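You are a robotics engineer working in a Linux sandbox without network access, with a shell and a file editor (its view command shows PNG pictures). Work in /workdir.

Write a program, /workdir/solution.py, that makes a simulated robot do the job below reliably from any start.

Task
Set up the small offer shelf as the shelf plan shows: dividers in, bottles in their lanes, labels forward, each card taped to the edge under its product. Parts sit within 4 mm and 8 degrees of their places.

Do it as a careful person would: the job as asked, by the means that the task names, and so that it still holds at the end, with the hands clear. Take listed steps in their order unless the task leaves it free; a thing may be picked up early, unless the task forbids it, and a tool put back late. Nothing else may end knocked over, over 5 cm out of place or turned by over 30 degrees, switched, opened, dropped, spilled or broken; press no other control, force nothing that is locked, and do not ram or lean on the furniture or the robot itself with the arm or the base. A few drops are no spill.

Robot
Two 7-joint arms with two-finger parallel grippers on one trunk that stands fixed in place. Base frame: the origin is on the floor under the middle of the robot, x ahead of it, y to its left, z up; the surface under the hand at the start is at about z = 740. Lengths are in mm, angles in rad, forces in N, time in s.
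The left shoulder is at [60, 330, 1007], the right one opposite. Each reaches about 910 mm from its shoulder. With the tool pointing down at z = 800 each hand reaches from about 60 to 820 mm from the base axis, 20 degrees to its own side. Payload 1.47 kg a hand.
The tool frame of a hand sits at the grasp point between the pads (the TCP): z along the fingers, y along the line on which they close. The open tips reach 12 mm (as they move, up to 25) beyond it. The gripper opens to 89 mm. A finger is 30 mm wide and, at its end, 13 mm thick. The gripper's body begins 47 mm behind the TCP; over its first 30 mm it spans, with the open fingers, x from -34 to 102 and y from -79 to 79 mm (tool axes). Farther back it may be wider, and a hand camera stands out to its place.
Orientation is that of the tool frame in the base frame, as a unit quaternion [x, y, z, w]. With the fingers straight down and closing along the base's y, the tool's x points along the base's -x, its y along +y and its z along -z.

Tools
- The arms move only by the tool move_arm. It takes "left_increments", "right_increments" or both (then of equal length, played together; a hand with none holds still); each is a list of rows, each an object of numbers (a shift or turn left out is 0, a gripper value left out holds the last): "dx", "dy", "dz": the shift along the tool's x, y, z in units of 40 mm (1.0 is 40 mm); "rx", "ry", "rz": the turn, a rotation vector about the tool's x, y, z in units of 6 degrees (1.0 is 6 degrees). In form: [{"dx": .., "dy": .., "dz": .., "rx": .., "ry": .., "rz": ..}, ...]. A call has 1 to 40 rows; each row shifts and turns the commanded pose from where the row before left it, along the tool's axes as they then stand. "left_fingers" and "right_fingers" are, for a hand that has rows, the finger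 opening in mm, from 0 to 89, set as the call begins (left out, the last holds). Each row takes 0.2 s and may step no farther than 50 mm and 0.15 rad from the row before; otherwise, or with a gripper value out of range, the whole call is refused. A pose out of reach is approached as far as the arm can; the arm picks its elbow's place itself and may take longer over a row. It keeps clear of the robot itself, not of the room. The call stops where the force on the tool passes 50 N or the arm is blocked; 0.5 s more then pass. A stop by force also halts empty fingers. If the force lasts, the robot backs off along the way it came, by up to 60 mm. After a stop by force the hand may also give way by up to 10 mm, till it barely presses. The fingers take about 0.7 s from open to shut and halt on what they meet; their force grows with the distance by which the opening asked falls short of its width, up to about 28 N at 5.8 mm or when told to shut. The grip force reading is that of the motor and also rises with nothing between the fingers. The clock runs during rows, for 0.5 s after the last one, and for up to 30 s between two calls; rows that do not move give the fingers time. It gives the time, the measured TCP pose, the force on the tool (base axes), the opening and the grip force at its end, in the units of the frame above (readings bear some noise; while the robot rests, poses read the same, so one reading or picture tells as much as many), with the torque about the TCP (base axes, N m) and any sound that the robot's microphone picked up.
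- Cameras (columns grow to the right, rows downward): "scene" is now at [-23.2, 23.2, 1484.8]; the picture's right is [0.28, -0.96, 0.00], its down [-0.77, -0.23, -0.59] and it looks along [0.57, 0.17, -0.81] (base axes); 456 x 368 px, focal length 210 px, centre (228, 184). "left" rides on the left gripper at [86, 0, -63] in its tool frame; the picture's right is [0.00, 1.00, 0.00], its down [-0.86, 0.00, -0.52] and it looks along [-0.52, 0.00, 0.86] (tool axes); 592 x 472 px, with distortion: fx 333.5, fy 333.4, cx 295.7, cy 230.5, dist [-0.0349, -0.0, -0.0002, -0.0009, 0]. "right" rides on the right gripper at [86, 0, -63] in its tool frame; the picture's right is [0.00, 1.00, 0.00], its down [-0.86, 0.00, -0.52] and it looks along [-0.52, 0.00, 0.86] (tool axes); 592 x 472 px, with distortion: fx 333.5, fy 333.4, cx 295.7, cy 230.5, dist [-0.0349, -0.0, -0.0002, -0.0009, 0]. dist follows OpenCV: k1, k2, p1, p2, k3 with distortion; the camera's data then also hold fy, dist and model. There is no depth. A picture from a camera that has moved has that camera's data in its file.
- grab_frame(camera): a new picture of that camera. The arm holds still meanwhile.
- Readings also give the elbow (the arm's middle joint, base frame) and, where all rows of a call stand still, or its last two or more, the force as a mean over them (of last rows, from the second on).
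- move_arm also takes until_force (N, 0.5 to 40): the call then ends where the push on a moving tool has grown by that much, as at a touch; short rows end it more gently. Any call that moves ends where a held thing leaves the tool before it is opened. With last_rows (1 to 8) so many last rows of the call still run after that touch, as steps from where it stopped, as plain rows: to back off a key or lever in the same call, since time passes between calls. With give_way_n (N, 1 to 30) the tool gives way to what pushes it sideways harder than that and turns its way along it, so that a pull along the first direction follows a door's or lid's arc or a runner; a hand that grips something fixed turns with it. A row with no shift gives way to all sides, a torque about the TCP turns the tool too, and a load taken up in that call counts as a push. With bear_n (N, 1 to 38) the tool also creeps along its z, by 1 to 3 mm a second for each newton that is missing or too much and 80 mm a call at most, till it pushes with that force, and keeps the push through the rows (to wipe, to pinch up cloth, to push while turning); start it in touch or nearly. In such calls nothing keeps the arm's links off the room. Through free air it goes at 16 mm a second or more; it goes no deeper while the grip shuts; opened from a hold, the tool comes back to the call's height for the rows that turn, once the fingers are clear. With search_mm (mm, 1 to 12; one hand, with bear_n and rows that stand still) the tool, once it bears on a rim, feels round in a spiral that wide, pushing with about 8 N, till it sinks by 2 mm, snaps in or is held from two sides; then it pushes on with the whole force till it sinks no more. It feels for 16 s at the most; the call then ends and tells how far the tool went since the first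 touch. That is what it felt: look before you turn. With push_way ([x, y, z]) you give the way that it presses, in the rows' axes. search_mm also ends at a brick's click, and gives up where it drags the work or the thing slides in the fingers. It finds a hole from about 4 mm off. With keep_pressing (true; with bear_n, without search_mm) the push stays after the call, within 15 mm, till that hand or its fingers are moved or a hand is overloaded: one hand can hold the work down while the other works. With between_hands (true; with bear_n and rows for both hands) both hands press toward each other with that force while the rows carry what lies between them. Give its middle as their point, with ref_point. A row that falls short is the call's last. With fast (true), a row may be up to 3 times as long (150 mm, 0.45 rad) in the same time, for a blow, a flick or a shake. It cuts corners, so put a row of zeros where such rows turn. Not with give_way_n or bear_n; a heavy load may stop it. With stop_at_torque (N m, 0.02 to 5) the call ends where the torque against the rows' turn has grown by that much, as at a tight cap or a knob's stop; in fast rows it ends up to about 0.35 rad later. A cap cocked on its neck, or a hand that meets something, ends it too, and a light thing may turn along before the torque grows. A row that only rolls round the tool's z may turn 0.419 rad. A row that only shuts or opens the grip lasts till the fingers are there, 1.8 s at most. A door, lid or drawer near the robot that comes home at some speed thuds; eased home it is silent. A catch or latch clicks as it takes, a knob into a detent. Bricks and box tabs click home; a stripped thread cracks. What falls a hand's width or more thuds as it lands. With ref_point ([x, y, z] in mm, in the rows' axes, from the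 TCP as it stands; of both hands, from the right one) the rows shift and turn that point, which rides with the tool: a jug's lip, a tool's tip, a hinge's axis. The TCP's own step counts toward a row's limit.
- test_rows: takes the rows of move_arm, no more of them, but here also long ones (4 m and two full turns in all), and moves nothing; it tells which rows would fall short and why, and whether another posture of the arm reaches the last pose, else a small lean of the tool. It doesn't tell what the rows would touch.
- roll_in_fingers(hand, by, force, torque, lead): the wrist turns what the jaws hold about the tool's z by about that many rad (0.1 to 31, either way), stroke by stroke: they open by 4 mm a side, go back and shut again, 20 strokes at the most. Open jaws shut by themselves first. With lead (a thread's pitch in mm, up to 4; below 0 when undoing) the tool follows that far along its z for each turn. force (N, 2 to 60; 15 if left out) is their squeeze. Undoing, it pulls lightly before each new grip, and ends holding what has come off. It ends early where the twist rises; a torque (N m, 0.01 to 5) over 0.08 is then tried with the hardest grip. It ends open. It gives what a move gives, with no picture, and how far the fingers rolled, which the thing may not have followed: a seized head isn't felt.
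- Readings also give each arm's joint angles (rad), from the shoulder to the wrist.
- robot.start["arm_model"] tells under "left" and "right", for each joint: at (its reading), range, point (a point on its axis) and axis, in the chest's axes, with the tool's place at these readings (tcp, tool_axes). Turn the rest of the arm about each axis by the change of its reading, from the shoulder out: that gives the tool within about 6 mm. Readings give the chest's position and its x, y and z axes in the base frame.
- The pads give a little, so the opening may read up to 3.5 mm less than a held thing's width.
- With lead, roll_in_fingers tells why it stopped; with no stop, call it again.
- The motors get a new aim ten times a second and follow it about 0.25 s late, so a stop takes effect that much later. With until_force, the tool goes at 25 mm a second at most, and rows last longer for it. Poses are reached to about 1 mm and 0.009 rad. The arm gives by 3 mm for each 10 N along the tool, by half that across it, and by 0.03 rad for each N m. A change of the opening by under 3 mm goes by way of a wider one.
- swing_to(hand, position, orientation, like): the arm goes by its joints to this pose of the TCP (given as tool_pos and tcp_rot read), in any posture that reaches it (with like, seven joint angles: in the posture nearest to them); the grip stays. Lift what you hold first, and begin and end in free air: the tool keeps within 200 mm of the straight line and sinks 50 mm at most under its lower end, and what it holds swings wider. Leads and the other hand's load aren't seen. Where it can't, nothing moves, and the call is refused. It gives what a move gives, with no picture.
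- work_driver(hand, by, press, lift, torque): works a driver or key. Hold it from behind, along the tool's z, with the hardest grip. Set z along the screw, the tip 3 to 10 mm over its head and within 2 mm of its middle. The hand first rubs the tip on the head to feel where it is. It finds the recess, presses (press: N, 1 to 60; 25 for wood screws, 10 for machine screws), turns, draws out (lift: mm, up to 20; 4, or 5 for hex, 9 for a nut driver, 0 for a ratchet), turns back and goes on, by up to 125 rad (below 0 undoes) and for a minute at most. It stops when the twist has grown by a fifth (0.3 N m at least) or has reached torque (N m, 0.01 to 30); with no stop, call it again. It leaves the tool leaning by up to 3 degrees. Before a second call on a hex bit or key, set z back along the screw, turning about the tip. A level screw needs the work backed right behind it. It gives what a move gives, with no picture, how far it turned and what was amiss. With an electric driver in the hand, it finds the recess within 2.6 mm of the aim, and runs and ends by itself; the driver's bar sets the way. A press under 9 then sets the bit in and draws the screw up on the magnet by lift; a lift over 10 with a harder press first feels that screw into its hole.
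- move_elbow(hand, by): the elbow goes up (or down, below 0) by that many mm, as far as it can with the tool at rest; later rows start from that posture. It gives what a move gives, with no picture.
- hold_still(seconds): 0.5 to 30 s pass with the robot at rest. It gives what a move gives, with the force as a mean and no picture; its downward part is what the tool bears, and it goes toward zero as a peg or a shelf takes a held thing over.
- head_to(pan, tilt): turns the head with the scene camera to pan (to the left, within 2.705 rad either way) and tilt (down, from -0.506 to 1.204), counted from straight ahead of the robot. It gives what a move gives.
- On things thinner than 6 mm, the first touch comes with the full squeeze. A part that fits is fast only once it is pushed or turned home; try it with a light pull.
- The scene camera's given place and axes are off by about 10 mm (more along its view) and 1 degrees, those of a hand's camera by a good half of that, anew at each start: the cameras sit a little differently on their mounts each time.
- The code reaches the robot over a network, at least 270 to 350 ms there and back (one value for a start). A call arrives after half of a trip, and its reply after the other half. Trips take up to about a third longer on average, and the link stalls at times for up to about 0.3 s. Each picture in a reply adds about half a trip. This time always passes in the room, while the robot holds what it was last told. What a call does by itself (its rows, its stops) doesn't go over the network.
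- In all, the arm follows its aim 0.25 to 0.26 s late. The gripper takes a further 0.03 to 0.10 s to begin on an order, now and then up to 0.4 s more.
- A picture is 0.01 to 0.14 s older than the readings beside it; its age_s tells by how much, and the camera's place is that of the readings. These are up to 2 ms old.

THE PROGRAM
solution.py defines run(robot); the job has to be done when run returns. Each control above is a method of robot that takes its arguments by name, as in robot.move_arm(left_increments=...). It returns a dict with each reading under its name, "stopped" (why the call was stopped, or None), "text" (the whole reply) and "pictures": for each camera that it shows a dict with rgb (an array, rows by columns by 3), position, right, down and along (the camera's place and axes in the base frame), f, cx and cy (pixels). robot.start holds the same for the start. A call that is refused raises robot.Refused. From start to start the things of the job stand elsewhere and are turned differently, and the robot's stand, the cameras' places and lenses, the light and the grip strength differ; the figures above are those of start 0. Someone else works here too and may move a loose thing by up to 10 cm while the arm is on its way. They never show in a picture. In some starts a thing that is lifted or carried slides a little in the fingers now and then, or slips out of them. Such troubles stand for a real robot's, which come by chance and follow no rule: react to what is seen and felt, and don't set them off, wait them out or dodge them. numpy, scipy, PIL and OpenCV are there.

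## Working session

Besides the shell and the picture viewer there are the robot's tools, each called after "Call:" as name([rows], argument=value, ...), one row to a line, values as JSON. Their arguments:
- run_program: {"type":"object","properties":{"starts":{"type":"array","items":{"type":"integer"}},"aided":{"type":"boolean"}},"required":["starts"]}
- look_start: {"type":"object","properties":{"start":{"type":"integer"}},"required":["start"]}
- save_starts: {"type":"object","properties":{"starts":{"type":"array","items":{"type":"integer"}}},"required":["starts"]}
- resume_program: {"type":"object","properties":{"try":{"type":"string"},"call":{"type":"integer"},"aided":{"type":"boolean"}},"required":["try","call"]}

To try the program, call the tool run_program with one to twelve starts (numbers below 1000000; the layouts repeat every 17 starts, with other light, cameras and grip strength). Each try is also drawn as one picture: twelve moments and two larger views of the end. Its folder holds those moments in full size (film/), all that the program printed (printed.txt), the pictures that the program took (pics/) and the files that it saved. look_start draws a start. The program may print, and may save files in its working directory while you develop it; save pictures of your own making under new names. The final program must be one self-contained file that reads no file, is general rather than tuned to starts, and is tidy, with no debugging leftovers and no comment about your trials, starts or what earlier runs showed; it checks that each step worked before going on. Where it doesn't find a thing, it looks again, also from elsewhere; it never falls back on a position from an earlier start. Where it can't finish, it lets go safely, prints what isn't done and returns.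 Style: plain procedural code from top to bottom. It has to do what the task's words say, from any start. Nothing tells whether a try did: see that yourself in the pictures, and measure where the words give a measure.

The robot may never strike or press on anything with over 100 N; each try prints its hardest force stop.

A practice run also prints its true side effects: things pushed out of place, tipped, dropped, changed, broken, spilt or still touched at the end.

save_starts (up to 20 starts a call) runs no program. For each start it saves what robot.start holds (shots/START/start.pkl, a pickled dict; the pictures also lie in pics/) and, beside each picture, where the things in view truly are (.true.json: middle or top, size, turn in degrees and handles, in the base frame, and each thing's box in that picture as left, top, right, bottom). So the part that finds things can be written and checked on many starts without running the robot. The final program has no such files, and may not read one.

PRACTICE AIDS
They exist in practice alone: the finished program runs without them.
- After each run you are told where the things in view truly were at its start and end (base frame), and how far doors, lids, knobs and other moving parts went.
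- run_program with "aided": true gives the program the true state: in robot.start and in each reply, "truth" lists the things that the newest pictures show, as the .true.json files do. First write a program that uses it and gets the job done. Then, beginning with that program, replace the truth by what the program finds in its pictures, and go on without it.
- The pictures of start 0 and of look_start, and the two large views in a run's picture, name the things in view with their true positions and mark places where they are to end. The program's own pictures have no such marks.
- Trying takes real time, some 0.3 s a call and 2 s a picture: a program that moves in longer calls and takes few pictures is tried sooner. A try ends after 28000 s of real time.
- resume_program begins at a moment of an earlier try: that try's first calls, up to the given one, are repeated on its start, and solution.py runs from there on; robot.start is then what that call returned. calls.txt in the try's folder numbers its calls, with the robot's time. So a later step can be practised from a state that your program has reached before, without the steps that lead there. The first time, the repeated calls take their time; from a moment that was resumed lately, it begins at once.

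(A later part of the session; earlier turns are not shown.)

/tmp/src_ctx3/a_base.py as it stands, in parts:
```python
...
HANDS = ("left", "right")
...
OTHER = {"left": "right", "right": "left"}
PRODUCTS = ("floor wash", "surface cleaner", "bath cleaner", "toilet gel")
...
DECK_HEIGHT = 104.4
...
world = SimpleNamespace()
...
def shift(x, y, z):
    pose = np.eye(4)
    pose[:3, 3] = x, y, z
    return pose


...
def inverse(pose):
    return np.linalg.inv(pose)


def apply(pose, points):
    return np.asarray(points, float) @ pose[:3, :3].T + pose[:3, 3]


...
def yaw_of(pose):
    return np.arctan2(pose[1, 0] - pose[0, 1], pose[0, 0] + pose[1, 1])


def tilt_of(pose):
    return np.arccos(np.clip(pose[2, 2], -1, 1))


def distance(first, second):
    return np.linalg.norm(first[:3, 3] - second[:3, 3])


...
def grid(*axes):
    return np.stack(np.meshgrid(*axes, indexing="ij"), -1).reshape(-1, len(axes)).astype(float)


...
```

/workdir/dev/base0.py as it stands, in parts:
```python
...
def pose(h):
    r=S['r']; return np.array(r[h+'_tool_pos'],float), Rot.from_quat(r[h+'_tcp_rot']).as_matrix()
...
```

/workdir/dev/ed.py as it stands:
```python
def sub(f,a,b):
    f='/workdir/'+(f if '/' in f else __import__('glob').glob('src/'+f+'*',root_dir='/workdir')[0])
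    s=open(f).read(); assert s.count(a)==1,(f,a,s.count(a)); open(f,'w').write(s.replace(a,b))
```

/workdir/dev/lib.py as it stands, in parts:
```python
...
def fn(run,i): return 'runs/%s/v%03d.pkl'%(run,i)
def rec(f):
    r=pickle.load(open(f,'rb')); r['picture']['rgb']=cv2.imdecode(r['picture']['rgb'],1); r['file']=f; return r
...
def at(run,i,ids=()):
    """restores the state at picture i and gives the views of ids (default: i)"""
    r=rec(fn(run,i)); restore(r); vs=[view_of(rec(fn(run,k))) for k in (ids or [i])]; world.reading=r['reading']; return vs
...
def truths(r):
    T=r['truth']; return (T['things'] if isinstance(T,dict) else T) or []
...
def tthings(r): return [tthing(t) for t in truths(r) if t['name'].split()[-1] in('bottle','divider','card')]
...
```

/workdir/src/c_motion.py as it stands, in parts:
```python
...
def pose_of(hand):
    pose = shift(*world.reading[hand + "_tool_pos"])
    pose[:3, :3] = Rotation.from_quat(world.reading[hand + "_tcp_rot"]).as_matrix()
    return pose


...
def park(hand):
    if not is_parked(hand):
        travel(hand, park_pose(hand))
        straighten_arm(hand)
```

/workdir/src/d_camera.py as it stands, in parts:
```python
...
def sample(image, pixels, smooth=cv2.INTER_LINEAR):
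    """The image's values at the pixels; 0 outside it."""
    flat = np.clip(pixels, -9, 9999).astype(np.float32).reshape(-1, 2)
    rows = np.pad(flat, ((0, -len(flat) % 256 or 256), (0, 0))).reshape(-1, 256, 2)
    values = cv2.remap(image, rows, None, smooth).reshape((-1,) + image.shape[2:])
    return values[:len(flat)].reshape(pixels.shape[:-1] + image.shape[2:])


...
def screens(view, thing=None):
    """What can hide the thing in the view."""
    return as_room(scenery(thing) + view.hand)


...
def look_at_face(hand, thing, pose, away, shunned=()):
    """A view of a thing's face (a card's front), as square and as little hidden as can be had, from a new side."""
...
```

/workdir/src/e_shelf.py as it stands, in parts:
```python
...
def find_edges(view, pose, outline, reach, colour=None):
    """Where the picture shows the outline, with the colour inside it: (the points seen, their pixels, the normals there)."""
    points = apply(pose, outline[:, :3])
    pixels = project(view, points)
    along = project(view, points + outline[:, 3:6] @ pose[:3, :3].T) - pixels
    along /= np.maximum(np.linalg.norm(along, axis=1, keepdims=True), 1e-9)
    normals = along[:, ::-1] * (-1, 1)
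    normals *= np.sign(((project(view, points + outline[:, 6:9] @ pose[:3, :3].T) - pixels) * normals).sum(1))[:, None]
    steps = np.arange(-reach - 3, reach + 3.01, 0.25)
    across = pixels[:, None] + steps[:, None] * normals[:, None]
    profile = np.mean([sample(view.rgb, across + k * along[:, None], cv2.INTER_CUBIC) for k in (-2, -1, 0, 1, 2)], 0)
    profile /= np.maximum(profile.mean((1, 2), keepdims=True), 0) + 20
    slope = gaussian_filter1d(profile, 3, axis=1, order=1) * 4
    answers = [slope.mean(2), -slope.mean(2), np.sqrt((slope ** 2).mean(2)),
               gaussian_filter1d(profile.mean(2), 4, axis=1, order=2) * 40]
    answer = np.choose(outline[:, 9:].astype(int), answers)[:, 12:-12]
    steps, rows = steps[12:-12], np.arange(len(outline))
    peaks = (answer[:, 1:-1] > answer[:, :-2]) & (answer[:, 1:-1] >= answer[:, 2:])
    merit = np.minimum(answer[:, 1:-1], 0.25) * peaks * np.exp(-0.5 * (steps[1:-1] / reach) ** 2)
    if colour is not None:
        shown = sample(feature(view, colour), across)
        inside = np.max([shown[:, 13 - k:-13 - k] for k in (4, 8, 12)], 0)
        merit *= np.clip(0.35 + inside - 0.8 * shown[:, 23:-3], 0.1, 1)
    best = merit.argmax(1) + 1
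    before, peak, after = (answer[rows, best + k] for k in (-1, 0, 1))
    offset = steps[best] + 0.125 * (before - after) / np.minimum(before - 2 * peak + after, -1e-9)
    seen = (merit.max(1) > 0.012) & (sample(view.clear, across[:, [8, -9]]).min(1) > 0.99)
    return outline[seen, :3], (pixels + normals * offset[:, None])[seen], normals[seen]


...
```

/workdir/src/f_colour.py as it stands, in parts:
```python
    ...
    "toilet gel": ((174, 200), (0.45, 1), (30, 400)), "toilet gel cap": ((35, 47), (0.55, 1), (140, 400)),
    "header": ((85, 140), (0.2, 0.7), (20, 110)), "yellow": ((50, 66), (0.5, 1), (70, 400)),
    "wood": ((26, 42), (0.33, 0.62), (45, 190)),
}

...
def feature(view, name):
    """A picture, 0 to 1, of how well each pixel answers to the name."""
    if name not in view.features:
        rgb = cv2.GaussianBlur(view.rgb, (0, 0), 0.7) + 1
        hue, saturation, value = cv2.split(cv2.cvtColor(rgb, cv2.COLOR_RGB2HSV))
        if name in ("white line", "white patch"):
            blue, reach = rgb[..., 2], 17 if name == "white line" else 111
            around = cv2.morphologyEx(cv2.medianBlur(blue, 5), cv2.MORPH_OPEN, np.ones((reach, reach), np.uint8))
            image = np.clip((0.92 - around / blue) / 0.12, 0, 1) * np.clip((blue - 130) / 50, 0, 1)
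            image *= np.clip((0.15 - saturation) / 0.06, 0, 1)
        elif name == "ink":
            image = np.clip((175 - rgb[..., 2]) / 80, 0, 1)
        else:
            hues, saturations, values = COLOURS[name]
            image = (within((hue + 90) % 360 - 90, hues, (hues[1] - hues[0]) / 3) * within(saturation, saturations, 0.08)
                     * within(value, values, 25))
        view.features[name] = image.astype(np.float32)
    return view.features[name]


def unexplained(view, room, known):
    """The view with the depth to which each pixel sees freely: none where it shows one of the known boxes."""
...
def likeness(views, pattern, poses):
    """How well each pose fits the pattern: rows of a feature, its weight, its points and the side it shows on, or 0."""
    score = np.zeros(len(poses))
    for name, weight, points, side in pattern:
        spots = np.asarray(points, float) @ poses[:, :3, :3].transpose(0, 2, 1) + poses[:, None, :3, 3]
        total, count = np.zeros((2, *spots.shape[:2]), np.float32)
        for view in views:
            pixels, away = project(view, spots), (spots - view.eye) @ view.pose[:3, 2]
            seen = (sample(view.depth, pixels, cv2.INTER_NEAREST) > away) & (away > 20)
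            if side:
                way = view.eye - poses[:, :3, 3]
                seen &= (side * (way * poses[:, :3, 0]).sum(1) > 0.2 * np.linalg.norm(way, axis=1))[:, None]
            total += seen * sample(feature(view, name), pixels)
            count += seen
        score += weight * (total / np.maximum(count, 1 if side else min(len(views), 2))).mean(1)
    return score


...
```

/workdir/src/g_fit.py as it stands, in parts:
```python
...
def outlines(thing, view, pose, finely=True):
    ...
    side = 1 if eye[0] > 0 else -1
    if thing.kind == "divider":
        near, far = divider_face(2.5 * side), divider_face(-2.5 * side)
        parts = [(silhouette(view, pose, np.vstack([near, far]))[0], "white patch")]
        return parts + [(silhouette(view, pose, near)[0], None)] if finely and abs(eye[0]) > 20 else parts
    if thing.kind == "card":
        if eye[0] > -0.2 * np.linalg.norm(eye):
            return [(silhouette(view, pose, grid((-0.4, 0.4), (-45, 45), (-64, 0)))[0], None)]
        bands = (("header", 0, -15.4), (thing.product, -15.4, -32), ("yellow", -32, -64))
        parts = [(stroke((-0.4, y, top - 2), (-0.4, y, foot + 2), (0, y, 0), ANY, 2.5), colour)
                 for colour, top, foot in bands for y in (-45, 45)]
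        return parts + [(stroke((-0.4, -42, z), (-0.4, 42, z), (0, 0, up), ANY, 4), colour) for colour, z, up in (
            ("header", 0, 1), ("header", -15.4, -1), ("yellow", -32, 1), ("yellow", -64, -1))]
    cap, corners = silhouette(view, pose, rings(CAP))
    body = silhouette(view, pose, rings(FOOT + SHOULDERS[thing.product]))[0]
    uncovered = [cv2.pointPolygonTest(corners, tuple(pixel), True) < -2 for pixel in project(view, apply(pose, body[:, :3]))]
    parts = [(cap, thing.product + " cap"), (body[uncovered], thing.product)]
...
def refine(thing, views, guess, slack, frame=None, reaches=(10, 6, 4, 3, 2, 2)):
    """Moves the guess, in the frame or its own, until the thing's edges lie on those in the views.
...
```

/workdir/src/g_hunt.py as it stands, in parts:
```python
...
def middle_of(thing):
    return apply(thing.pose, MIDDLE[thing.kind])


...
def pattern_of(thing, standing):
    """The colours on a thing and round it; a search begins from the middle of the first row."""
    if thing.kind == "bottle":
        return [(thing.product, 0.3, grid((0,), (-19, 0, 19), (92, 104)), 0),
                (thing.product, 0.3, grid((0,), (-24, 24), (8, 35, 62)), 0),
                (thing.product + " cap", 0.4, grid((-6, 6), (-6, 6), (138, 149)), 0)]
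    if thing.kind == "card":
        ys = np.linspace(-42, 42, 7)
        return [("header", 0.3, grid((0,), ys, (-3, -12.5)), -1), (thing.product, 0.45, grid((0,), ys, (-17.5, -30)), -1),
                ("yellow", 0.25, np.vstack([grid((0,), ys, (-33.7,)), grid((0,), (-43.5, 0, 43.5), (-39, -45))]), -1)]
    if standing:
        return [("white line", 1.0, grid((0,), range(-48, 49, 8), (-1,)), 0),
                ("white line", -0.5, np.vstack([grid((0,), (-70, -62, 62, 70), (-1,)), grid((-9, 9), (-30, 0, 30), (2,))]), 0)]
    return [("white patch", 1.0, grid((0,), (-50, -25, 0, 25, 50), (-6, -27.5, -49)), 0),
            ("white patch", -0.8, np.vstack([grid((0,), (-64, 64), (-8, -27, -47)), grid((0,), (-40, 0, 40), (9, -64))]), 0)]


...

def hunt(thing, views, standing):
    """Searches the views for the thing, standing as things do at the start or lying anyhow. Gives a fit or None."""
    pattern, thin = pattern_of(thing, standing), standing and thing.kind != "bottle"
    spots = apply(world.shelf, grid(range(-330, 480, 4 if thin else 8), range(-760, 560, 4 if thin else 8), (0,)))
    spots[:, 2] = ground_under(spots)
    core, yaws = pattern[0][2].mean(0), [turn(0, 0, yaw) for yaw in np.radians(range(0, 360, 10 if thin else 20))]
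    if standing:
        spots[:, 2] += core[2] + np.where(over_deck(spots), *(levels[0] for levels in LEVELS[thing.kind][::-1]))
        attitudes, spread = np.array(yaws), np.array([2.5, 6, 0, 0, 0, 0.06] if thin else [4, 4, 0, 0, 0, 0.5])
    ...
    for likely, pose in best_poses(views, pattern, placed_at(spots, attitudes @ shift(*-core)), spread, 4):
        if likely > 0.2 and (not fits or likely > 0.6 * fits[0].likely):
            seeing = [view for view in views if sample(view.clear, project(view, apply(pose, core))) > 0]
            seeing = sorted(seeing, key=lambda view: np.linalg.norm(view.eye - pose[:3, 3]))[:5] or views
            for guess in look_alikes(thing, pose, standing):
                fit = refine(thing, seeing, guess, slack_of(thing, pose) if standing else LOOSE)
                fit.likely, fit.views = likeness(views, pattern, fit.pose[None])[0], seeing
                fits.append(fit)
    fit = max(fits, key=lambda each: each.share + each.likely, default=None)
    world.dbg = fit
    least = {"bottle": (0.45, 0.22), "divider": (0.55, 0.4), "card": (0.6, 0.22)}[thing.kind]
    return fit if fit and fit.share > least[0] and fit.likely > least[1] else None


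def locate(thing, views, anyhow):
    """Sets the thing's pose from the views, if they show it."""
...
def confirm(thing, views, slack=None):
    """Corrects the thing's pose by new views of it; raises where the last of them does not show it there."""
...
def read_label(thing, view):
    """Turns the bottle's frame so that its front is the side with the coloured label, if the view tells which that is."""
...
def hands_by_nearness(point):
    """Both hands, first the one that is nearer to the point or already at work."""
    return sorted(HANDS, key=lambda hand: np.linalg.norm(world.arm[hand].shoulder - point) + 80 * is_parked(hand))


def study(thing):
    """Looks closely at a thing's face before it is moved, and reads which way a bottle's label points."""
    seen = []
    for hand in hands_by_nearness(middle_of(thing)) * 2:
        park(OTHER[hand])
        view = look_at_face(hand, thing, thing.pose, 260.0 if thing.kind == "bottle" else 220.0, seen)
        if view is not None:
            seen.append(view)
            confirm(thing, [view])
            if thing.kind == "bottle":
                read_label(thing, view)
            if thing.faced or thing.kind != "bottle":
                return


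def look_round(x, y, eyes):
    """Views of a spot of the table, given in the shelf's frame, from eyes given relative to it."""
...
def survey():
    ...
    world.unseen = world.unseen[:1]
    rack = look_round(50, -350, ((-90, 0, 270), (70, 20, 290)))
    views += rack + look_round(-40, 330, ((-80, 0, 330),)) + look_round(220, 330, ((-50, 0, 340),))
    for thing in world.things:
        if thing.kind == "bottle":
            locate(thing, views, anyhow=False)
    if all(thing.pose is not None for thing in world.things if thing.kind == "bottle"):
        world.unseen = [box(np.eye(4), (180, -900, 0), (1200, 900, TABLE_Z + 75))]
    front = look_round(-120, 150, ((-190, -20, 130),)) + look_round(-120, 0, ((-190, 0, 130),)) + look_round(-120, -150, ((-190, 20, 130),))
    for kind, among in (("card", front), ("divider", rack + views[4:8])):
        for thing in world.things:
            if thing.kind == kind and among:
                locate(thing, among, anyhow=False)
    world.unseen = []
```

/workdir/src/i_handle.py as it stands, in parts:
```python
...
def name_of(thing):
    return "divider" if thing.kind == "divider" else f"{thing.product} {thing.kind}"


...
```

```bash
cd /workdir && export OMP_NUM_THREADS=1 OPENBLAS_NUM_THREADS=1 && cat > dev/t1.py <<'EOF'
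exec(open('dev/ed.py').read())
sub('f_colour','''    "header": ((85, 140), (0.2, 0.7), (20, 110)), "yellow": ((50, 66), (0.5, 1), (70, 400)),
    "wood": ((26, 42), (0.33, 0.62), (45, 190)),
''','''    "floor wash card": ((20, 38), (0.22, 1), (70, 400)), "surface cleaner card": ((88, 136), (0.12, 0.4), (40, 400)),
    "bath cleaner card": ((-40, 10), (0.08, 1), (30, 400)), "toilet gel card": ((154, 200), (0.1, 1), (25, 400)),
    "header": ((85, 140), (0.2, 0.7), (20, 110)), "yellow": ((50, 66), (0.5, 1), (70, 400)),
''')
sub('f_colour','''    """A picture, 0 to 1, of how well each pixel answers to the name."""''','''    """A picture, 0 to 255, of how well each pixel answers to the name."""''')
sub('f_colour','''view.features[name] = image.astype(np.float32)''','''view.features[name] = (255 * image).astype(np.uint8)''')
sub('f_colour','''total += seen * sample(feature(view, name), pixels)''','''total += seen * sample(feature(view, name), pixels) / 255''')
sub('e_shelf','''shown = sample(feature(view, colour), across)''','''shown = sample(feature(view, colour), across) / 255''')
sub('g_fit','''(thing.product, -15.4, -32)''','''(thing.product + " card", -15.4, -32)''')
sub('g_hunt','''        return [("header", 0.3, grid((0,), ys, (-3, -12.5)), -1), (thing.product, 0.45, grid((0,), ys, (-17.5, -30)), -1),''',
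'''        return [("header", 0.3, grid((0,), ys, (-3, -12.5)), -1), (thing.product + " card", 0.45, grid((0,), ys, (-18, -29)), -1),''')
sub('g_hunt','''def hunt(thing, views, standing):''','''def product_on(card, pose, views):
    """The product whose colour the band of a card at that pose shows; None if the views do not tell."""
    views = [unexplained(view, screens(view, card), []) for view in views]
    band = grid((0,), range(-42, 43, 3), (-20, -23.5, -27))
    shown = [likeness(views, [(product + " card", 1, band, -1)], pose[None])[0] for product in PRODUCTS]
    return PRODUCTS[np.argmax(shown)] if max(shown) > 0.3 else None


def hunt(thing, views, standing):''')
sub('g_hunt','''    fit = max(fits, key=lambda each: each.share + each.likely, default=None)
    world.dbg = fit
''','''    fits = [fit for fit in fits if thing.kind != "card" or product_on(thing, fit.pose, fit.views) == thing.product]
    fit = max(fits, key=lambda each: each.share + each.likely, default=None)
    world.dbg = fit
''')
EOF
python3 dev/t1.py; cat > dev/t_card.py <<'EOF'
exec(open('dev/lib.py').read())
np.set_printoptions(precision=2)
for run in sorted(glob.glob('runs/02[01]_start*')):
    run=run[5:]
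    vs=at(run,16,[14,15,16]); T={t.product:t for v in vs for t in tthings(v.rec) if t.kind=='card'}
    o=run
    for t in world.things:
        if t.kind=='card':
            locate(t,vs,False); f=world.dbg
            o+=' | %s '%t.product[:4]
            if t.pose is None: o+='NONE %s'%(f and (round(f.share,2),round(f.likely,2)),); continue
            vv=[unexplained(v,screens(v,t),[]) for v in f.views]; band = grid((0,), range(-42, 43, 3), (-20, -23.5, -27))
            sh=np.sort([likeness(vv, [(p + " card", 1, band, -1)], t.pose[None])[0] for p in PRODUCTS])
            o+='%.2f %.2f y%4.0f e%s %s'%(f.share,f.likely,apply(inverse(world.shelf),t.pose[:3,3])[1],'%.0f'%distance(t.pose,T[t.product].pose) if t.product in T else '?',sh[-2:])
    print(o)
EOF
time python3 dev/t_card.py
```

```text
020_start17 | floo 0.92 0.73 y -55 e2 [0.   0.74] | surf 0.82 0.81 y 169 e2 [0.   0.95] | bath 0.91 0.82 y-166 e2 [0.   0.87] | toil 0.80 0.73 y  57 e? [0.   0.66]
020_start18 | floo 0.92 0.80 y-179 e1 [0.   0.71] | surf 0.89 0.87 y  45 e1 [0.   0.88] | bath 0.87 0.86 y-290 e0 [0.   0.87] | toil 0.80 0.85 y -67 e? [0.   0.62]
021_start10 | floo 0.87 0.45 y -61 e2 [0.   0.97] | surf 0.78 0.60 y 162 e2 [0. 1.] | bath 0.82 0.32 y-174 e1 [0.02 0.77] | toil 0.75 0.34 y  51 e? [0.01 0.53]
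021_start11 | floo 0.90 0.77 y-169 e2 [0.   0.83] | surf 0.85 0.72 y  54 e2 [0.   0.93] | bath 0.83 0.73 y-280 e2 [0.  0.8] | toil 0.80 0.74 y -57 e? [0.02 0.49]
021_start12 | floo 0.92 0.80 y -65 e2 [0.   0.65] | surf 0.87 0.75 y 159 e3 [0.   0.96] | bath 0.93 0.83 y-176 e2 [0.   0.79] | toil 0.78 0.80 y  47 e? [0.   0.57]
021_start13 | floo 0.92 0.72 y -60 e2 [0.  0.8] | surf 0.90 0.72 y 165 e0 [0.   0.77] | bath 0.92 0.68 y-172 e1 [0.   0.71] | toil 0.85 0.67 y  52 e? [0.01 0.42]
021_start2 | floo 0.84 0.67 y -74 e2 [0.   0.66] | surf 0.91 0.92 y 149 e2 [0.   0.96] | bath 0.69 0.57 y-185 e2 [0.   0.76] | toil 0.77 0.76 y  38 e? [0.   0.63]
021_start3 | floo 0.88 0.79 y -69 e1 [0.   0.68] | surf 0.88 0.94 y 155 e1 [0.   0.97] | bath 0.89 0.82 y-181 e1 [0.   0.79] | toil 0.80 0.83 y  43 e? [0.   0.53]
021_start4 | floo 0.95 0.87 y -52 e0 [0.   0.71] | surf 0.88 0.90 y 172 e1 [0.   0.92] | bath 0.93 0.88 y-164 e0 [0.   0.82] | toil 0.87 0.89 y  60 e? [0.  0.7]
021_start5 | floo 0.70 0.68 y -65 e1 [0.   0.62] | surf 0.89 0.90 y 159 e1 [0.   0.92] | bath 0.76 0.79 y-177 e1 [0.   0.78] | toil 0.84 0.91 y  47 e? [0.   0.73]
021_start6 | floo 0.94 0.82 y-109 e2 [0.   0.68] | surf 0.88 0.93 y 114 e1 [0.   0.94] | bath 0.90 0.85 y-221 e1 [0.   0.83] | toil 0.84 0.91 y   2 e? [0.   0.68]
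021_start7 | floo 0.93 0.82 y-111 e1 [0.   0.74] | surf 0.88 0.75 y 112 e1 [0.   0.88] | bath 0.89 0.83 y-223 e1 [0.   0.83] | toil 0.85 0.85 y   0 e? [0.   0.66]
021_start8 | floo 0.87 0.76 y-115 e2 [0.   0.67] | surf 0.89 0.92 y 107 e3 [0.   0.98] | bath 0.83 0.82 y-226 e1 [0.   0.79] | toil 0.75 0.77 y  -4 e? [0.   0.57]
021_start9 | floo 0.87 0.69 y  37 e2 [0.   0.72] | surf 0.85 0.84 y 261 e2 [0.   0.98] | bath 0.86 0.75 y -74 e2 [0.   0.71] | toil 0.75 0.64 y 149 e? [0.   0.39]
real	2m42.767s
user	2m39.854s
sys	0m1.151s
```

```bash
cd /workdir && export OMP_NUM_THREADS=1 OPENBLAS_NUM_THREADS=1 && cat > dev/t1.py <<'EOF'
exec(open('dev/ed.py').read())
sub('g_hunt','if max(shown) > 0.3 else None','if max(shown) > 0.2 else None')
sub('g_hunt','''    front = look_round(-120, 150, ((-190, -20, 130),)) + look_round(-120, 0, ((-190, 0, 130),)) + look_round(-120, -150, ((-190, 20, 130),))
''','''    card = next(thing for thing in world.things if thing.kind == "card")
    front = [view_face(card, world.shelf @ shift(-110, y, 70 - DECK_HEIGHT), 260.0) for y in (170, 0, -170)]
    front = [view for view in front if view is not None]
''')
sub('g_hunt','''def study(thing):
    """Looks closely at a thing's face before it is moved, and reads which way a bottle's label points."""
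    seen = []
    for hand in hands_by_nearness(middle_of(thing)) * 2:
        park(OTHER[hand])
        view = look_at_face(hand, thing, thing.pose, 260.0 if thing.kind == "bottle" else 220.0, seen)
        if view is not None:
            seen.append(view)
            confirm(thing, [view])
            if thing.kind == "bottle":
                read_label(thing, view)
            if thing.faced or thing.kind != "bottle":
                return
''','''def view_face(thing, pose, away, shunned=()):
    """A view of a thing's face by either hand, or None."""
    for hand in hands_by_nearness(pose[:3, 3]):
        park(OTHER[hand])
        view = look_at_face(hand, thing, pose, away, shunned)
        if view is not None:
            return view
    return None


def study(thing):
    """Looks closely at a thing's face before it is moved: is it the right card, which way does a bottle's label point?"""
    seen = []
    while len(seen) < 4:
        view = view_face(thing, thing.pose, 260.0 if thing.kind == "bottle" else 220.0, seen)
        if view is None:
            return
        seen.append(view)
        confirm(thing, [view])
        if thing.kind == "bottle":
            read_label(thing, view)
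        elif thing.kind == "card" and product_on(thing, thing.pose, [view]) not in (thing.product, None):
            raise RuntimeError(f"the {name_of(thing)} is not where it was")
        if thing.faced or thing.kind != "bottle":
            return
''')
EOF
python3 dev/t1.py
cat > dev/t2.py <<'EOF'
exec(open('dev/lib.py').read())
r=rec(fn('021_start2',100)); print(r['tag']); print(truths(r)[:3])
EOF
python3 dev/t2.py; grep -n "MOVE\|load\|confirm\|TROUBLE" runs/021_start2/moves.txt | sed -n 50,110p | cut -c1-170
```

```text
['photograph', 'watch', 'set_down', 'deliver', 'move_thing', 'move_thing', 'run', 'run', '<module>']
[{'name': 'shelf divider', 'centre': [600.0, -374.0, 860.0], 'size': [5.0, 111.0, 55.0], 'yaw': 90.0, 'tilt': 0, 'foot_top_z': [833.0, 888.0]}, {'name': 'shelf divider', 'centre': [598.0, 58.0, 860.0], 'size': [5.0, 111.0, 55.0], 'yaw': 90.0, 'tilt': 0, 'foot_top_z': [833.0, 888.0]}, {'name': 'shelf divider', 'centre': [600.0, -158.0, 860.0], 'size': [5.0, 111.0, 55.0], 'yaw': 90.0, 'tilt': 0, 'foot_top_z': [833.0, 888.0]}]
392:## v80 load bath cleaner bottle 0.82 [116] [131] d [0.15 0.6  0.51] [-0.17 -0.36 -1.03] mid [ 560.09 -209.91  949.42]
398:## v81 load bath cleaner bottle 0.71 [100] [131] d [ 0.51 -0.62 -0.11] [-0.18 -0.09 -0.12] mid [ 640.34 -211.75  921.81]
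402:## v82 confirm bath cleaner bottle 0.78 [108] [129] d [0.44 0.44 0.07] [-0.   -0.01 -0.  ] mid [ 640.57 -211.54  920.32]
403:## MOVE bath cleaner bottle [  56.12  379.75 -104.16] -> [ 77. -54.   0.]
407:## v83 confirm bath cleaner bottle 0.86 [ 52  54 169] [ 60  70 179] d [-0.01 -0.61 -0.03] [-0.   -0.01  0.48] mid [575.25 221.98 816.06]
410:## v84 confirm bath cleaner bottle 0.84 [ 56 150 104] [ 69 179 109] d [ 0.2   0.18 -0.14] [-0.07  0.01  0.36] mid [575.55 221.82 815.92]
418:## v85 load bath cleaner bottle 0.80 [66] [73] d [-0.3  -0.87  1.09] [-0.41  0.19 -1.23] mid [ 562.58 -211.59  947.81]
425:## v86 load bath cleaner bottle 0.77 [50] [55] d [ 0.63 -0.24  0.62] [-0.14 -0.21  0.77] mid [ 597.01 -211.91  921.74]
429:## v87 confirm bath cleaner bottle 0.86 [102] [109] d [-0.2  -0.19  0.19] [-0.01 -0.03 -0.86] mid [ 596.46 -212.08  920.44]
430:## MOVE surface cleaner bottle [  62.62  313.17 -104.04] -> [121.  54.   0.]
433:## v88 confirm surface cleaner bottle 0.82 [108  68 134] [135  79 154] d [0.13 0.18 0.21] [0.02 0.01 0.61] mid [582.52 155.25 816.41]
436:## v89 confirm surface cleaner bottle 0.87 [ 68 136  98] [ 79 153 107] d [0.17 0.16 0.04] [0.03 0.   0.23] mid [582.55 155.04 816.46]
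445:## v90 load surface cleaner bottle 0.74 [81] [100] d [-0.09  0.57  0.08] [0.12 0.07 0.32] mid [ 558.96 -102.94  946.71]
453:## v91 load surface cleaner bottle 0.84 [78] [83] d [ 1.17 -0.24 -0.15] [ 0.   -0.62  1.67] mid [ 641.41 -104.14  921.28]
457:## v92 confirm surface cleaner bottle 0.91 [106] [107] d [-0.06 -0.35  0.12] [ 0.01 -0.06 -0.08] mid [ 640.74 -104.17  920.37]
458:## MOVE surface cleaner bottle [ 230.29  280.33 -104.2 ] -> [77. 54.  0.]
461:## v93 confirm surface cleaner bottle 0.88 [ 58  99 140] [ 61 113 154] d [-0.16 -0.31  0.03] [-0.01 -0.03  1.1 ] mid [750.07 122.58 816.08]
464:## v94 confirm surface cleaner bottle 0.88 [ 99 141  97] [113 154 107] d [-0.14  0.08  0.07] [-0.04 -0.01  0.06] mid [749.86 122.62 816.15]
472:## v95 load surface cleaner bottle 0.74 [81] [99] d [-0.32  0.64  0.56] [0.15 0.11 2.36] mid [ 559.38 -104.23  947.51]
478:## v96 load surface cleaner bottle 0.77 [46] [50] d [ 2.99 -0.3  -0.68] [-0.13 -1.5  -0.75] mid [ 599.22 -102.89  921.11]
482:## v97 confirm surface cleaner bottle 0.86 [89] [94] d [ 0.35 -0.87  0.11] [ 0.01 -0.05 -0.82] mid [ 598.52 -103.72  920.36]
483:## MOVE floor wash bottle [ 155.44  389.83 -104.19] -> [121. 162.   0.]
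486:## v98 confirm floor wash bottle 0.72 [ 54  74 144] [ 63 115 188] d [-0.36  0.17  0.17] [-0.04  0.01 23.83] mid [675.36 231.91 816.23]
489:## v99 confirm floor wash bottle 0.82 [ 86 171 101] [117 190 117] d [-0.22 -0.28  0.04] [ 0.   -0.01  5.96] mid [675.11 231.64 816.27]
498:## v100 load floor wash bottle 0.84 [130] [145] d [-0.23 -1.08  0.54] [-0.51  0.3   0.08] mid [559.99   3.73 950.6 ]
504:## v101 load floor wash bottle 0.80 [93] [106] d [-0.34 -0.87 -0.43] [-0.29 -0.04  1.23] mid [642.15   3.31 921.7 ]
510:## v102 load floor wash bottle 0.80 [95] [109] d [0.3  0.45 0.16] [ 0.01 -0.21  0.87] mid [640.88   4.13 921.74]
514:## v103 confirm floor wash bottle 0.79 [88] [102] d [-0.07  0.69  0.17] [ 0.01 -0.03 -0.26] mid [640.71   4.8  920.42]
515:## MOVE floor wash bottle [ 317.17  302.53 -104.26] -> [ 77. 162.   0.]
518:## v104 confirm floor wash bottle 0.77 [ 50  44 122] [ 64  67 139] d [-0.44 -0.32 -0.02] [-0.05  0.04  0.85] mid [837.16 144.85 815.96]
521:## v105 confirm floor wash bottle 0.82 [ 44 121  98] [ 67 140 105] d [-0.19  0.05  0.03] [-0.05  0.02  0.11] mid [837.01 144.72 815.98]
533:## v106 load floor wash bottle 0.83 [70] [74] d [-0.01 -0.42 -3.13] [-0.51  0.   -2.04] mid [559.03   6.12 944.03]
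539:## v107 load floor wash bottle 0.79 [67] [75] d [-0.2   0.35 -3.12] [-0.2   0.12 -2.1 ] mid [563.63   3.07 921.46]
547:## v108 load floor wash bottle 0.79 [67] [75] d [-0.18  0.91 -3.12] [-0.07  0.03 -2.14] mid [564.83   4.48 921.26]
553:## v109 load floor wash bottle 0.80 [67] [74] d [-0.13  0.96 -3.03] [ 0.08  0.02 -2.28] mid [564.49   4.78 921.26]
555:## TROUBLE the bottle does not come to stand in its place
559:## v110 load floor wash bottle 0.82 [69] [74] d [ 0.    0.67 -3.17] [-0.04 -0.03 -2.39] mid [560.13   4.4  946.37]
565:## v111 load floor wash bottle 0.78 [66] [75] d [-0.02  1.17 -3.07] [ 0.15 -0.   -1.98] mid [564.07   5.14 921.42]
571:## v112 load floor wash bottle 0.80 [68] [75] d [ 0.32  0.8  -2.89] [ 0.1  -0.03 -2.22] mid [565.19   4.66 921.39]
577:## v113 load floor wash bottle 0.77 [65] [74] d [ 0.16  0.75 -3.12] [-0.01 -0.03 -2.04] mid [563.71   5.1  921.51]
579:## TROUBLE the bottle does not come to stand in its place
583:## v114 load floor wash bottle 0.82 [70] [75] d [-0.56  0.53 -3.16] [-0.04  0.06 -2.28] mid [558.85   4.76 943.99]
589:## v115 load floor wash bottle 0.81 [68] [74] d [-0.34  0.56 -2.81] [ 0.03  0.05 -2.15] mid [565.93   6.33 921.64]
595:## v116 load floor wash bottle 0.82 [67] [72] d [-0.63  0.99 -2.95] [ 0.03  0.05 -2.08] mid [564.16   4.66 921.65]
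601:## v117 load floor wash bottle 0.81 [67] [73] d [-0.65  1.27 -3.1 ] [ 0.03  0.15 -2.26] mid [564.78   6.16 921.55]
603:## TROUBLE the bottle does not come to stand in its place
607:## v118 load floor wash bottle 0.81 [68] [74] d [-0.25  0.95 -3.11] [ 0.07 -0.05 -2.62] mid [559.69   4.81 945.26]
612:## v119 load floor wash bottle 0.78 [65] [73] d [-0.16  1.27 -2.53] [ 0.17  0.08 -2.43] mid [564.12   5.2  921.83]
618:## v120 load floor wash bottle 0.79 [66] [74] d [-0.06  0.72 -2.84] [ 0.07  0.08 -2.59] mid [564.61   4.99 921.73]
624:## v121 load floor wash bottle 0.77 [65] [74] d [-0.42  0.9  -2.79] [ 0.05  0.12 -2.47] mid [564.97   4.86 921.69]
626:## TROUBLE the bottle does not come to stand in its place
630:## v122 load floor wash bottle 0.82 [70] [75] d [ 0.71  0.69 -3.55] [-0.12 -0.18 -3.39] mid [559.86   5.2  944.32]
635:## v123 load floor wash bottle 0.78 [66] [75] d [ 0.28  0.61 -3.03] [-0.09 -0.02 -2.33] mid [564.51   4.82 921.53]
641:## v124 load floor wash bottle 0.81 [68] [74] d [-0.12  0.65 -3.07] [-0.04  0.06 -2.47] mid [564.39   4.51 921.41]
647:## v125 load floor wash bottle 0.78 [66] [75] d [ 0.06  0.58 -3.  ] [-0.06  0.03 -2.49] mid [564.01   5.01 921.38]
649:## TROUBLE the bottle does not come to stand in its place
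651:## TROUBLE no place is found for the floor wash bottle
679:## MOVE floor wash bottle [ 43.68 162.76   0.75] -> [ 77. 162.   0.]
683:## v129 confirm floor wash bottle 0.83 [127  98 139] [158 111 159] d [ 0.09 -0.1   0.19] [-0.   -0.05  0.03] mid [563.81   4.96 921.19]
686:## v130 confirm floor wash bottle 0.87 [ 98 138 152] [111 159 165] d [ 0.02 -0.01 -0.06] [0.   0.05 0.14] mid [563.87   5.03 921.12]
695:## v131 load floor wash bottle 0.89 [149] [157] d [-0.95  0.22  0.44] [ 0.07  0.35 -0.49] mid [559.78   4.13 947.76]
```

```bash
cd /workdir && export OMP_NUM_THREADS=1 OPENBLAS_NUM_THREADS=1 && cat > dev/t2.py <<'EOF'
exec(open('dev/lib.py').read())
out=[]
for run in sorted(glob.glob('runs/021_start*')):
    run=run[5:]; first=None
    for f in sorted(glob.glob('runs/%s/v*.pkl'%run)):
        r=pickle.load(open(f,'rb')); i=int(f[-7:-4])
        h=r['camera']
        if h not in HANDS or r['load'][h] is None or r['load'][h].kind!='bottle': first=None; continue
        v,=at(run,i); t=world.load[h]
        if first is None: first=world.grasp[h].pose.copy()
        prior=pose_of(h)@inverse(first); pads=pose_of(h)@shift(0,0,13)
        T=[x for x in truths(v.rec) if t.product in x['name'] and 'bottle' in x['name']]
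        T=[x for x in T if np.linalg.norm(x['centre']-apply(prior,(0,0,76.5)))<40]
        if not T: continue
        T=T[0]; row=[run[9:],i,'stand_bottle' in r['tag'],T['tilt']]
        def err(p): 
            e=inverse(world.shelf)[:3,:3]@(apply(p,(0,0,76.5))-T['centre']); y=(np.degrees(yaw_of(p))-90-T['yaw']+90)%180-90
            return [*e,y,np.degrees(tilt_of(p))]
        row.append(err(prior))
        for slack in ([20,.7,20,.3,.3,.3],[20,.3,20,.01,.3,.03],[6,.3,6,.01,.1,.02]):
            fit=refine(t,[v],prior,np.array(slack),pads); row.append(err(fit.pose)+[fit.share,fit.expected.sum()])
        out.append(row)
pickle.dump(out,open('/tmp/inhand.pkl','wb'))
EOF
time python3 dev/t2.py; python3 - <<'EOF'
import pickle,numpy as np
np.set_printoptions(precision=1,suppress=True,linewidth=200)
o=pickle.load(open('/tmp/inhand.pkl','rb')); print(len(o))
for st in (False,True):
  for k in range(4,8):
    a=np.array([r[k][:5] for r in o if r[2]==st]); a[:,4]-=[r[3] for r in o if r[2]==st]
    print(st,k,'median',np.median(a,0),'p90',np.percentile(abs(a),90,axis=0),'max',abs(a).max(0))
for r in o:
    if abs(np.array(r[4][:3])).max()>3.5 or abs(r[4][3])>4 or abs(np.array(r[6][:3])).max()>3: print(r[:4],*[np.array(x) for x in r[4:7]])
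EOF
```

```text
239
False 4 median [ 0.2 -0.1  0.1  0.1  0.2] p90 [1.1 0.8 3.4 2.5 0.6] max [15.3 30.2 17.6  5.3 26.2]
False 5 median [-0.  -0.1  0.4  0.   0.4] p90 [1.2 1.2 1.  1.8 0.7] max [13.9 28.5 22.5 11.6 25.7]
False 6 median [-0.1 -0.1  0.4  0.1  0.3] p90 [1.2 1.1 1.1 1.7 0.8] max [15.3 29.1 23.9  4.7 25.2]
False 7 median [-0.  -0.1  0.4  0.1  0.3] p90 [1.2 1.1 1.1 2.  0.8] max [16.7 31.9 18.4  5.  26.4]
True 4 median [ 0.1 -0.1 -0.2  0.1  0.2] p90 [1.1 0.8 4.5 3.  0.7] max [ 1.6  1.4 17.1  5.1  2.2]
True 5 median [ 0.1 -0.1 -0.   0.6  0.2] p90 [1.7 1.1 0.7 2.8 1.7] max [ 6.7  2.6  3.4  6.  26.1]
True 6 median [ 0.1 -0.1 -0.   0.4  0.2] p90 [1.6 0.9 0.8 3.  1.9] max [ 9.2  2.3  4.9  5.6 27.4]
True 7 median [ 0.1 -0.1 -0.   0.2  0.2] p90 [1.5 0.9 0.8 2.9 1.1] max [ 6.3  2.3 19.   5.4  3.6]
['11', 109, True, 0] [1.3 0.3 1.9 2.  2.1] [ 3.   0.5  0.2 -1.6  3.8  0.8 59. ] [ 3.3  0.4  0.3  2.   4.   0.8 58. ]
['2', 73, False, 1] [ 0.9 -1.3 17.6  0.2  0.4] [  0.7  -0.2  16.3   1.3   1.4   0.4 155. ] [  2.   -0.3  18.7   1.    2.1   0.4 154. ]
['2', 74, True, 0] [ 1.  -1.  17.1  0.2  0.8] [ 5.7  0.9  0.4  5.1 26.1  0.5 69. ] [ 9.  -0.2  4.9  1.7 25.2  0.3 68. ]
['2', 75, True, 0] [ 0.8 -0.8 17.1 -0.3  0.6] [ 6.7  0.2  3.4  3.5 23.4  0.4 72. ] [ 6.6  0.2  3.1  1.3 23.6  0.4 74. ]
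['2', 76, True, 0] [ 0.8 -0.3 17.1  0.2  0.7] [ 5.2  1.4  0.   4.  25.5  0.5 73. ] [ 9.2  0.6  3.   1.7 27.4  0.4 74. ]
['2', 106, False, 0] [ 0.2 -0.   3.7  3.4  0.2] [ 0.   0.1  0.5  1.3  0.4  0.8 74. ] [-0.1 -0.   0.4  3.4  0.4  0.8 76. ]
['2', 114, False, 0] [ 0.3 -0.8  3.7  3.5  0.2] [-0.1 -0.2  0.5  1.2  0.1  0.8 75. ] [-0.3 -0.1  0.1  3.6  0.2  0.8 75. ]
['3', 75, True, 0] [-0.4  0.  -0.3 -0.1  0.4] [ 2.6  0.3 -0.3 -0.8  1.5  0.8 39. ] [ 3.1  0.2 -0.2 -0.1  1.9  0.7 39. ]
['4', 97, True, 0] [ 0.3 -0.1 -0.9  0.1  0.4] [ 2.7 -0.3  0.6  2.8  2.   0.7 33. ] [ 3.1 -0.2  0.7  0.1  2.4  0.6 32. ]
['5', 69, False, 0] [ 1.3 -0.3  4.5  0.1  0.5] [ 0.4 -0.1 -0.4 -1.9  0.8  0.8 78. ] [ 0.5 -0.1 -0.   0.   0.6  0.8 78. ]
['5', 70, True, 1] [ 1.6 -0.9  4.3 -0.   0.3] [ 1.6 -0.2  0.2  1.5  0.4  0.7 55. ] [ 1.3 -0.4  0.4 -0.3  0.5  0.7 55. ]
['5', 71, True, 0] [0.7 0.4 4.4 0.1 0.3] [ 0.7  0.6  0.2 -0.2  0.3  0.7 55. ] [ 0.7  0.6  0.2 -0.1  0.3  0.7 55. ]
['5', 72, True, 1] [ 0.6 -0.3  4.5  0.   0.5] [ 0.8 -0.   0.2  0.2  0.2  0.8 55. ] [ 0.7 -0.2  0.3 -0.1  0.4  0.7 55. ]
['5', 73, False, 0] [ 0.9 -0.8  4.9 -0.5  0.2] [ 0.3 -0.4  0.8 -2.3  0.7  0.8 78. ] [ 0.3 -0.5  0.8 -0.7  0.8  0.8 78. ]
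['5', 74, True, 1] [ 1.5 -0.5  4.1 -0.5  0.2] [ 1.8  0.5  0.2 -0.5  0.6  0.8 51. ] [ 1.6  0.2  0.4 -1.   0.6  0.7 52. ]
['5', 75, True, 0] [ 0.3  0.1  4.5 -0.   0.5] [ 0.6  0.8  0.3  0.4  0.3  0.7 55. ] [ 0.4  0.7  0.5 -0.4  0.2  0.7 55. ]
['5', 76, True, 1] [ 1.3 -0.7  4.6 -0.1  0.2] [ 1.   0.   0.4 -0.3  0.3  0.7 55. ] [ 1.  -0.1  0.5 -0.4  0.4  0.7 55. ]
['5', 77, False, 1] [ 1.4 -0.1  4.9 -0.6  0.1] [ 0.2  0.2  0.9 -1.7  0.9  0.8 77. ] [ 0.3  0.2  0.9 -0.6  0.9  0.8 77. ]
['5', 78, True, 1] [ 1.5 -0.6  4.5 -0.   0.2] [ 0.7 -0.8  0.8 -1.9  1.   0.8 79. ] [ 0.7 -0.7  0.9  0.   1.   0.8 78. ]
['5', 79, True, 1] [ 1.3 -0.8  4.6 -0.1  0.1] [ 0.4 -0.5  0.8 -1.9  1.1  0.8 78. ] [ 0.5 -0.5  0.9 -0.3  1.   0.8 77. ]
['5', 80, True, 0] [ 0.5 -0.7  4.6  0.1  0.3] [-0.4 -0.5  0.9 -1.6  0.8  0.8 77. ] [-0.4 -0.4  1.   0.   0.8  0.8 77. ]
['5', 81, False, 1] [1.  0.  4.5 0.1 0.2] [-0.2 -0.7  0.9 -1.2  1.1  0.8 78. ] [-0.1 -0.6  1.1  0.2  1.1  0.8 78. ]
['5', 82, True, 1] [ 0.7 -0.1  4.5  0.1  0.2] [ 0.1 -1.   0.5 -1.8  1.2  0.9 77. ] [ 0.1 -0.8  0.5  0.4  1.2  0.8 76. ]
['5', 83, True, 1] [1.3 0.3 4.6 0.1 0.2] [ 0.5 -0.4  0.7 -1.8  1.2  0.8 78. ] [ 0.5 -0.3  0.7  0.3  1.2  0.8 78. ]
['5', 84, True, 1] [ 0.8 -0.1  4.6  0.1  0.2] [ 0.2 -0.7  0.6 -1.7  1.2  0.8 79. ] [ 0.3 -0.6  0.7  0.3  1.2  0.8 78. ]
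['5', 85, False, 0] [0.7 0.9 4.3 0.1 0.4] [ 0.2 -0.2  0.4 -1.7  0.6  0.8 78. ] [ 0.2 -0.1  0.5  0.2  0.5  0.8 78. ]
['5', 86, True, 1] [0.4 1.  4.6 0.1 0.2] [ 0.5 -0.4  0.5 -1.9  1.2  0.8 76. ] [ 0.4 -0.2  0.6  0.5  1.1  0.8 77. ]
['5', 87, True, 0] [0.5 1.2 4.6 0.2 0.4] [ 0.3 -0.2  0.4 -1.9  0.7  0.9 76. ] [ 0.2 -0.   0.5  0.4  0.6  0.8 77. ]
['5', 88, True, 1] [1.4 0.7 4.6 0.1 0.3] [ 1.3 -0.8  0.6 -2.   1.2  0.8 75. ] [ 1.2 -0.6  0.6  0.4  1.1  0.8 77. ]
['5', 95, True, 0] [ 0.5 -0.8 -0.1 -0.3  0.2] [ 3.1 -0.5  0.1  1.8  1.6  0.7 51. ] [ 4.1 -0.6  0.3 -0.3  2.5  0.8 50. ]
['5', 104, False, 0] [ 0.3 -0.2  3.4  4.8  0.4] [  0.7   0.2   0.6  -0.4   0.2   0.9 151. ] [  0.7   0.    0.6   1.9   0.3   0.9 151. ]
['5', 105, True, 0] [ 0.3 -0.4  2.9  5.   0.2] [ 1.1 -0.4 -0.1  3.   0.4  0.8 54. ] [ 1.2 -0.5 -0.1  4.9  0.5  0.7 55. ]
['6', 112, True, 0] [ 0.3 -0.4 -0.7  0.2  0.5] [ 4.8 -0.7  0.5  0.6  2.9  0.5 19. ] [ 3.5 -0.4  0.2  0.2  2.3  0.5 18. ]
['8', 64, False, 27] [-15.3  30.2   8.    1.3   0.8] [-13.9  28.5  22.5 -11.6   1.3   0.2  90. ] [-15.3  29.1  23.9   1.7   1.8   0.2  87. ]
['8', 88, False, 0] [-0.7 -0.1  0.6  5.3  0.2] [-0.4  1.1 -1.   0.8  1.2  0.8 64. ] [ 0.2  1.  -1.2  4.7  1.4  0.7 64. ]
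['8', 89, True, 0] [-0.3 -0.  -0.1  5.1  0.1] [ 1.5  0.4 -0.4  6.   1.7  0.7 62. ] [ 1.6  0.7 -1.6  5.6  1.9  0.7 62. ]
['8', 98, False, 0] [-1.   0.5  1.5 -4.4  0.2] [ -1.4   0.6   0.8  -0.2   0.4   0.7 130. ] [ -1.3   0.7   0.7  -2.8   0.3   0.7 130. ]
['9', 70, True, 0] [-0.2 -0.8 -0.8  0.5  0.6] [ 0.6  0.6  0.2  2.8  1.   0.8 50. ] [-3.1  0.3  0.4  0.   2.9  0.8 50. ]
real	1m10.617s
user	1m2.989s
sys	0m4.916s
```

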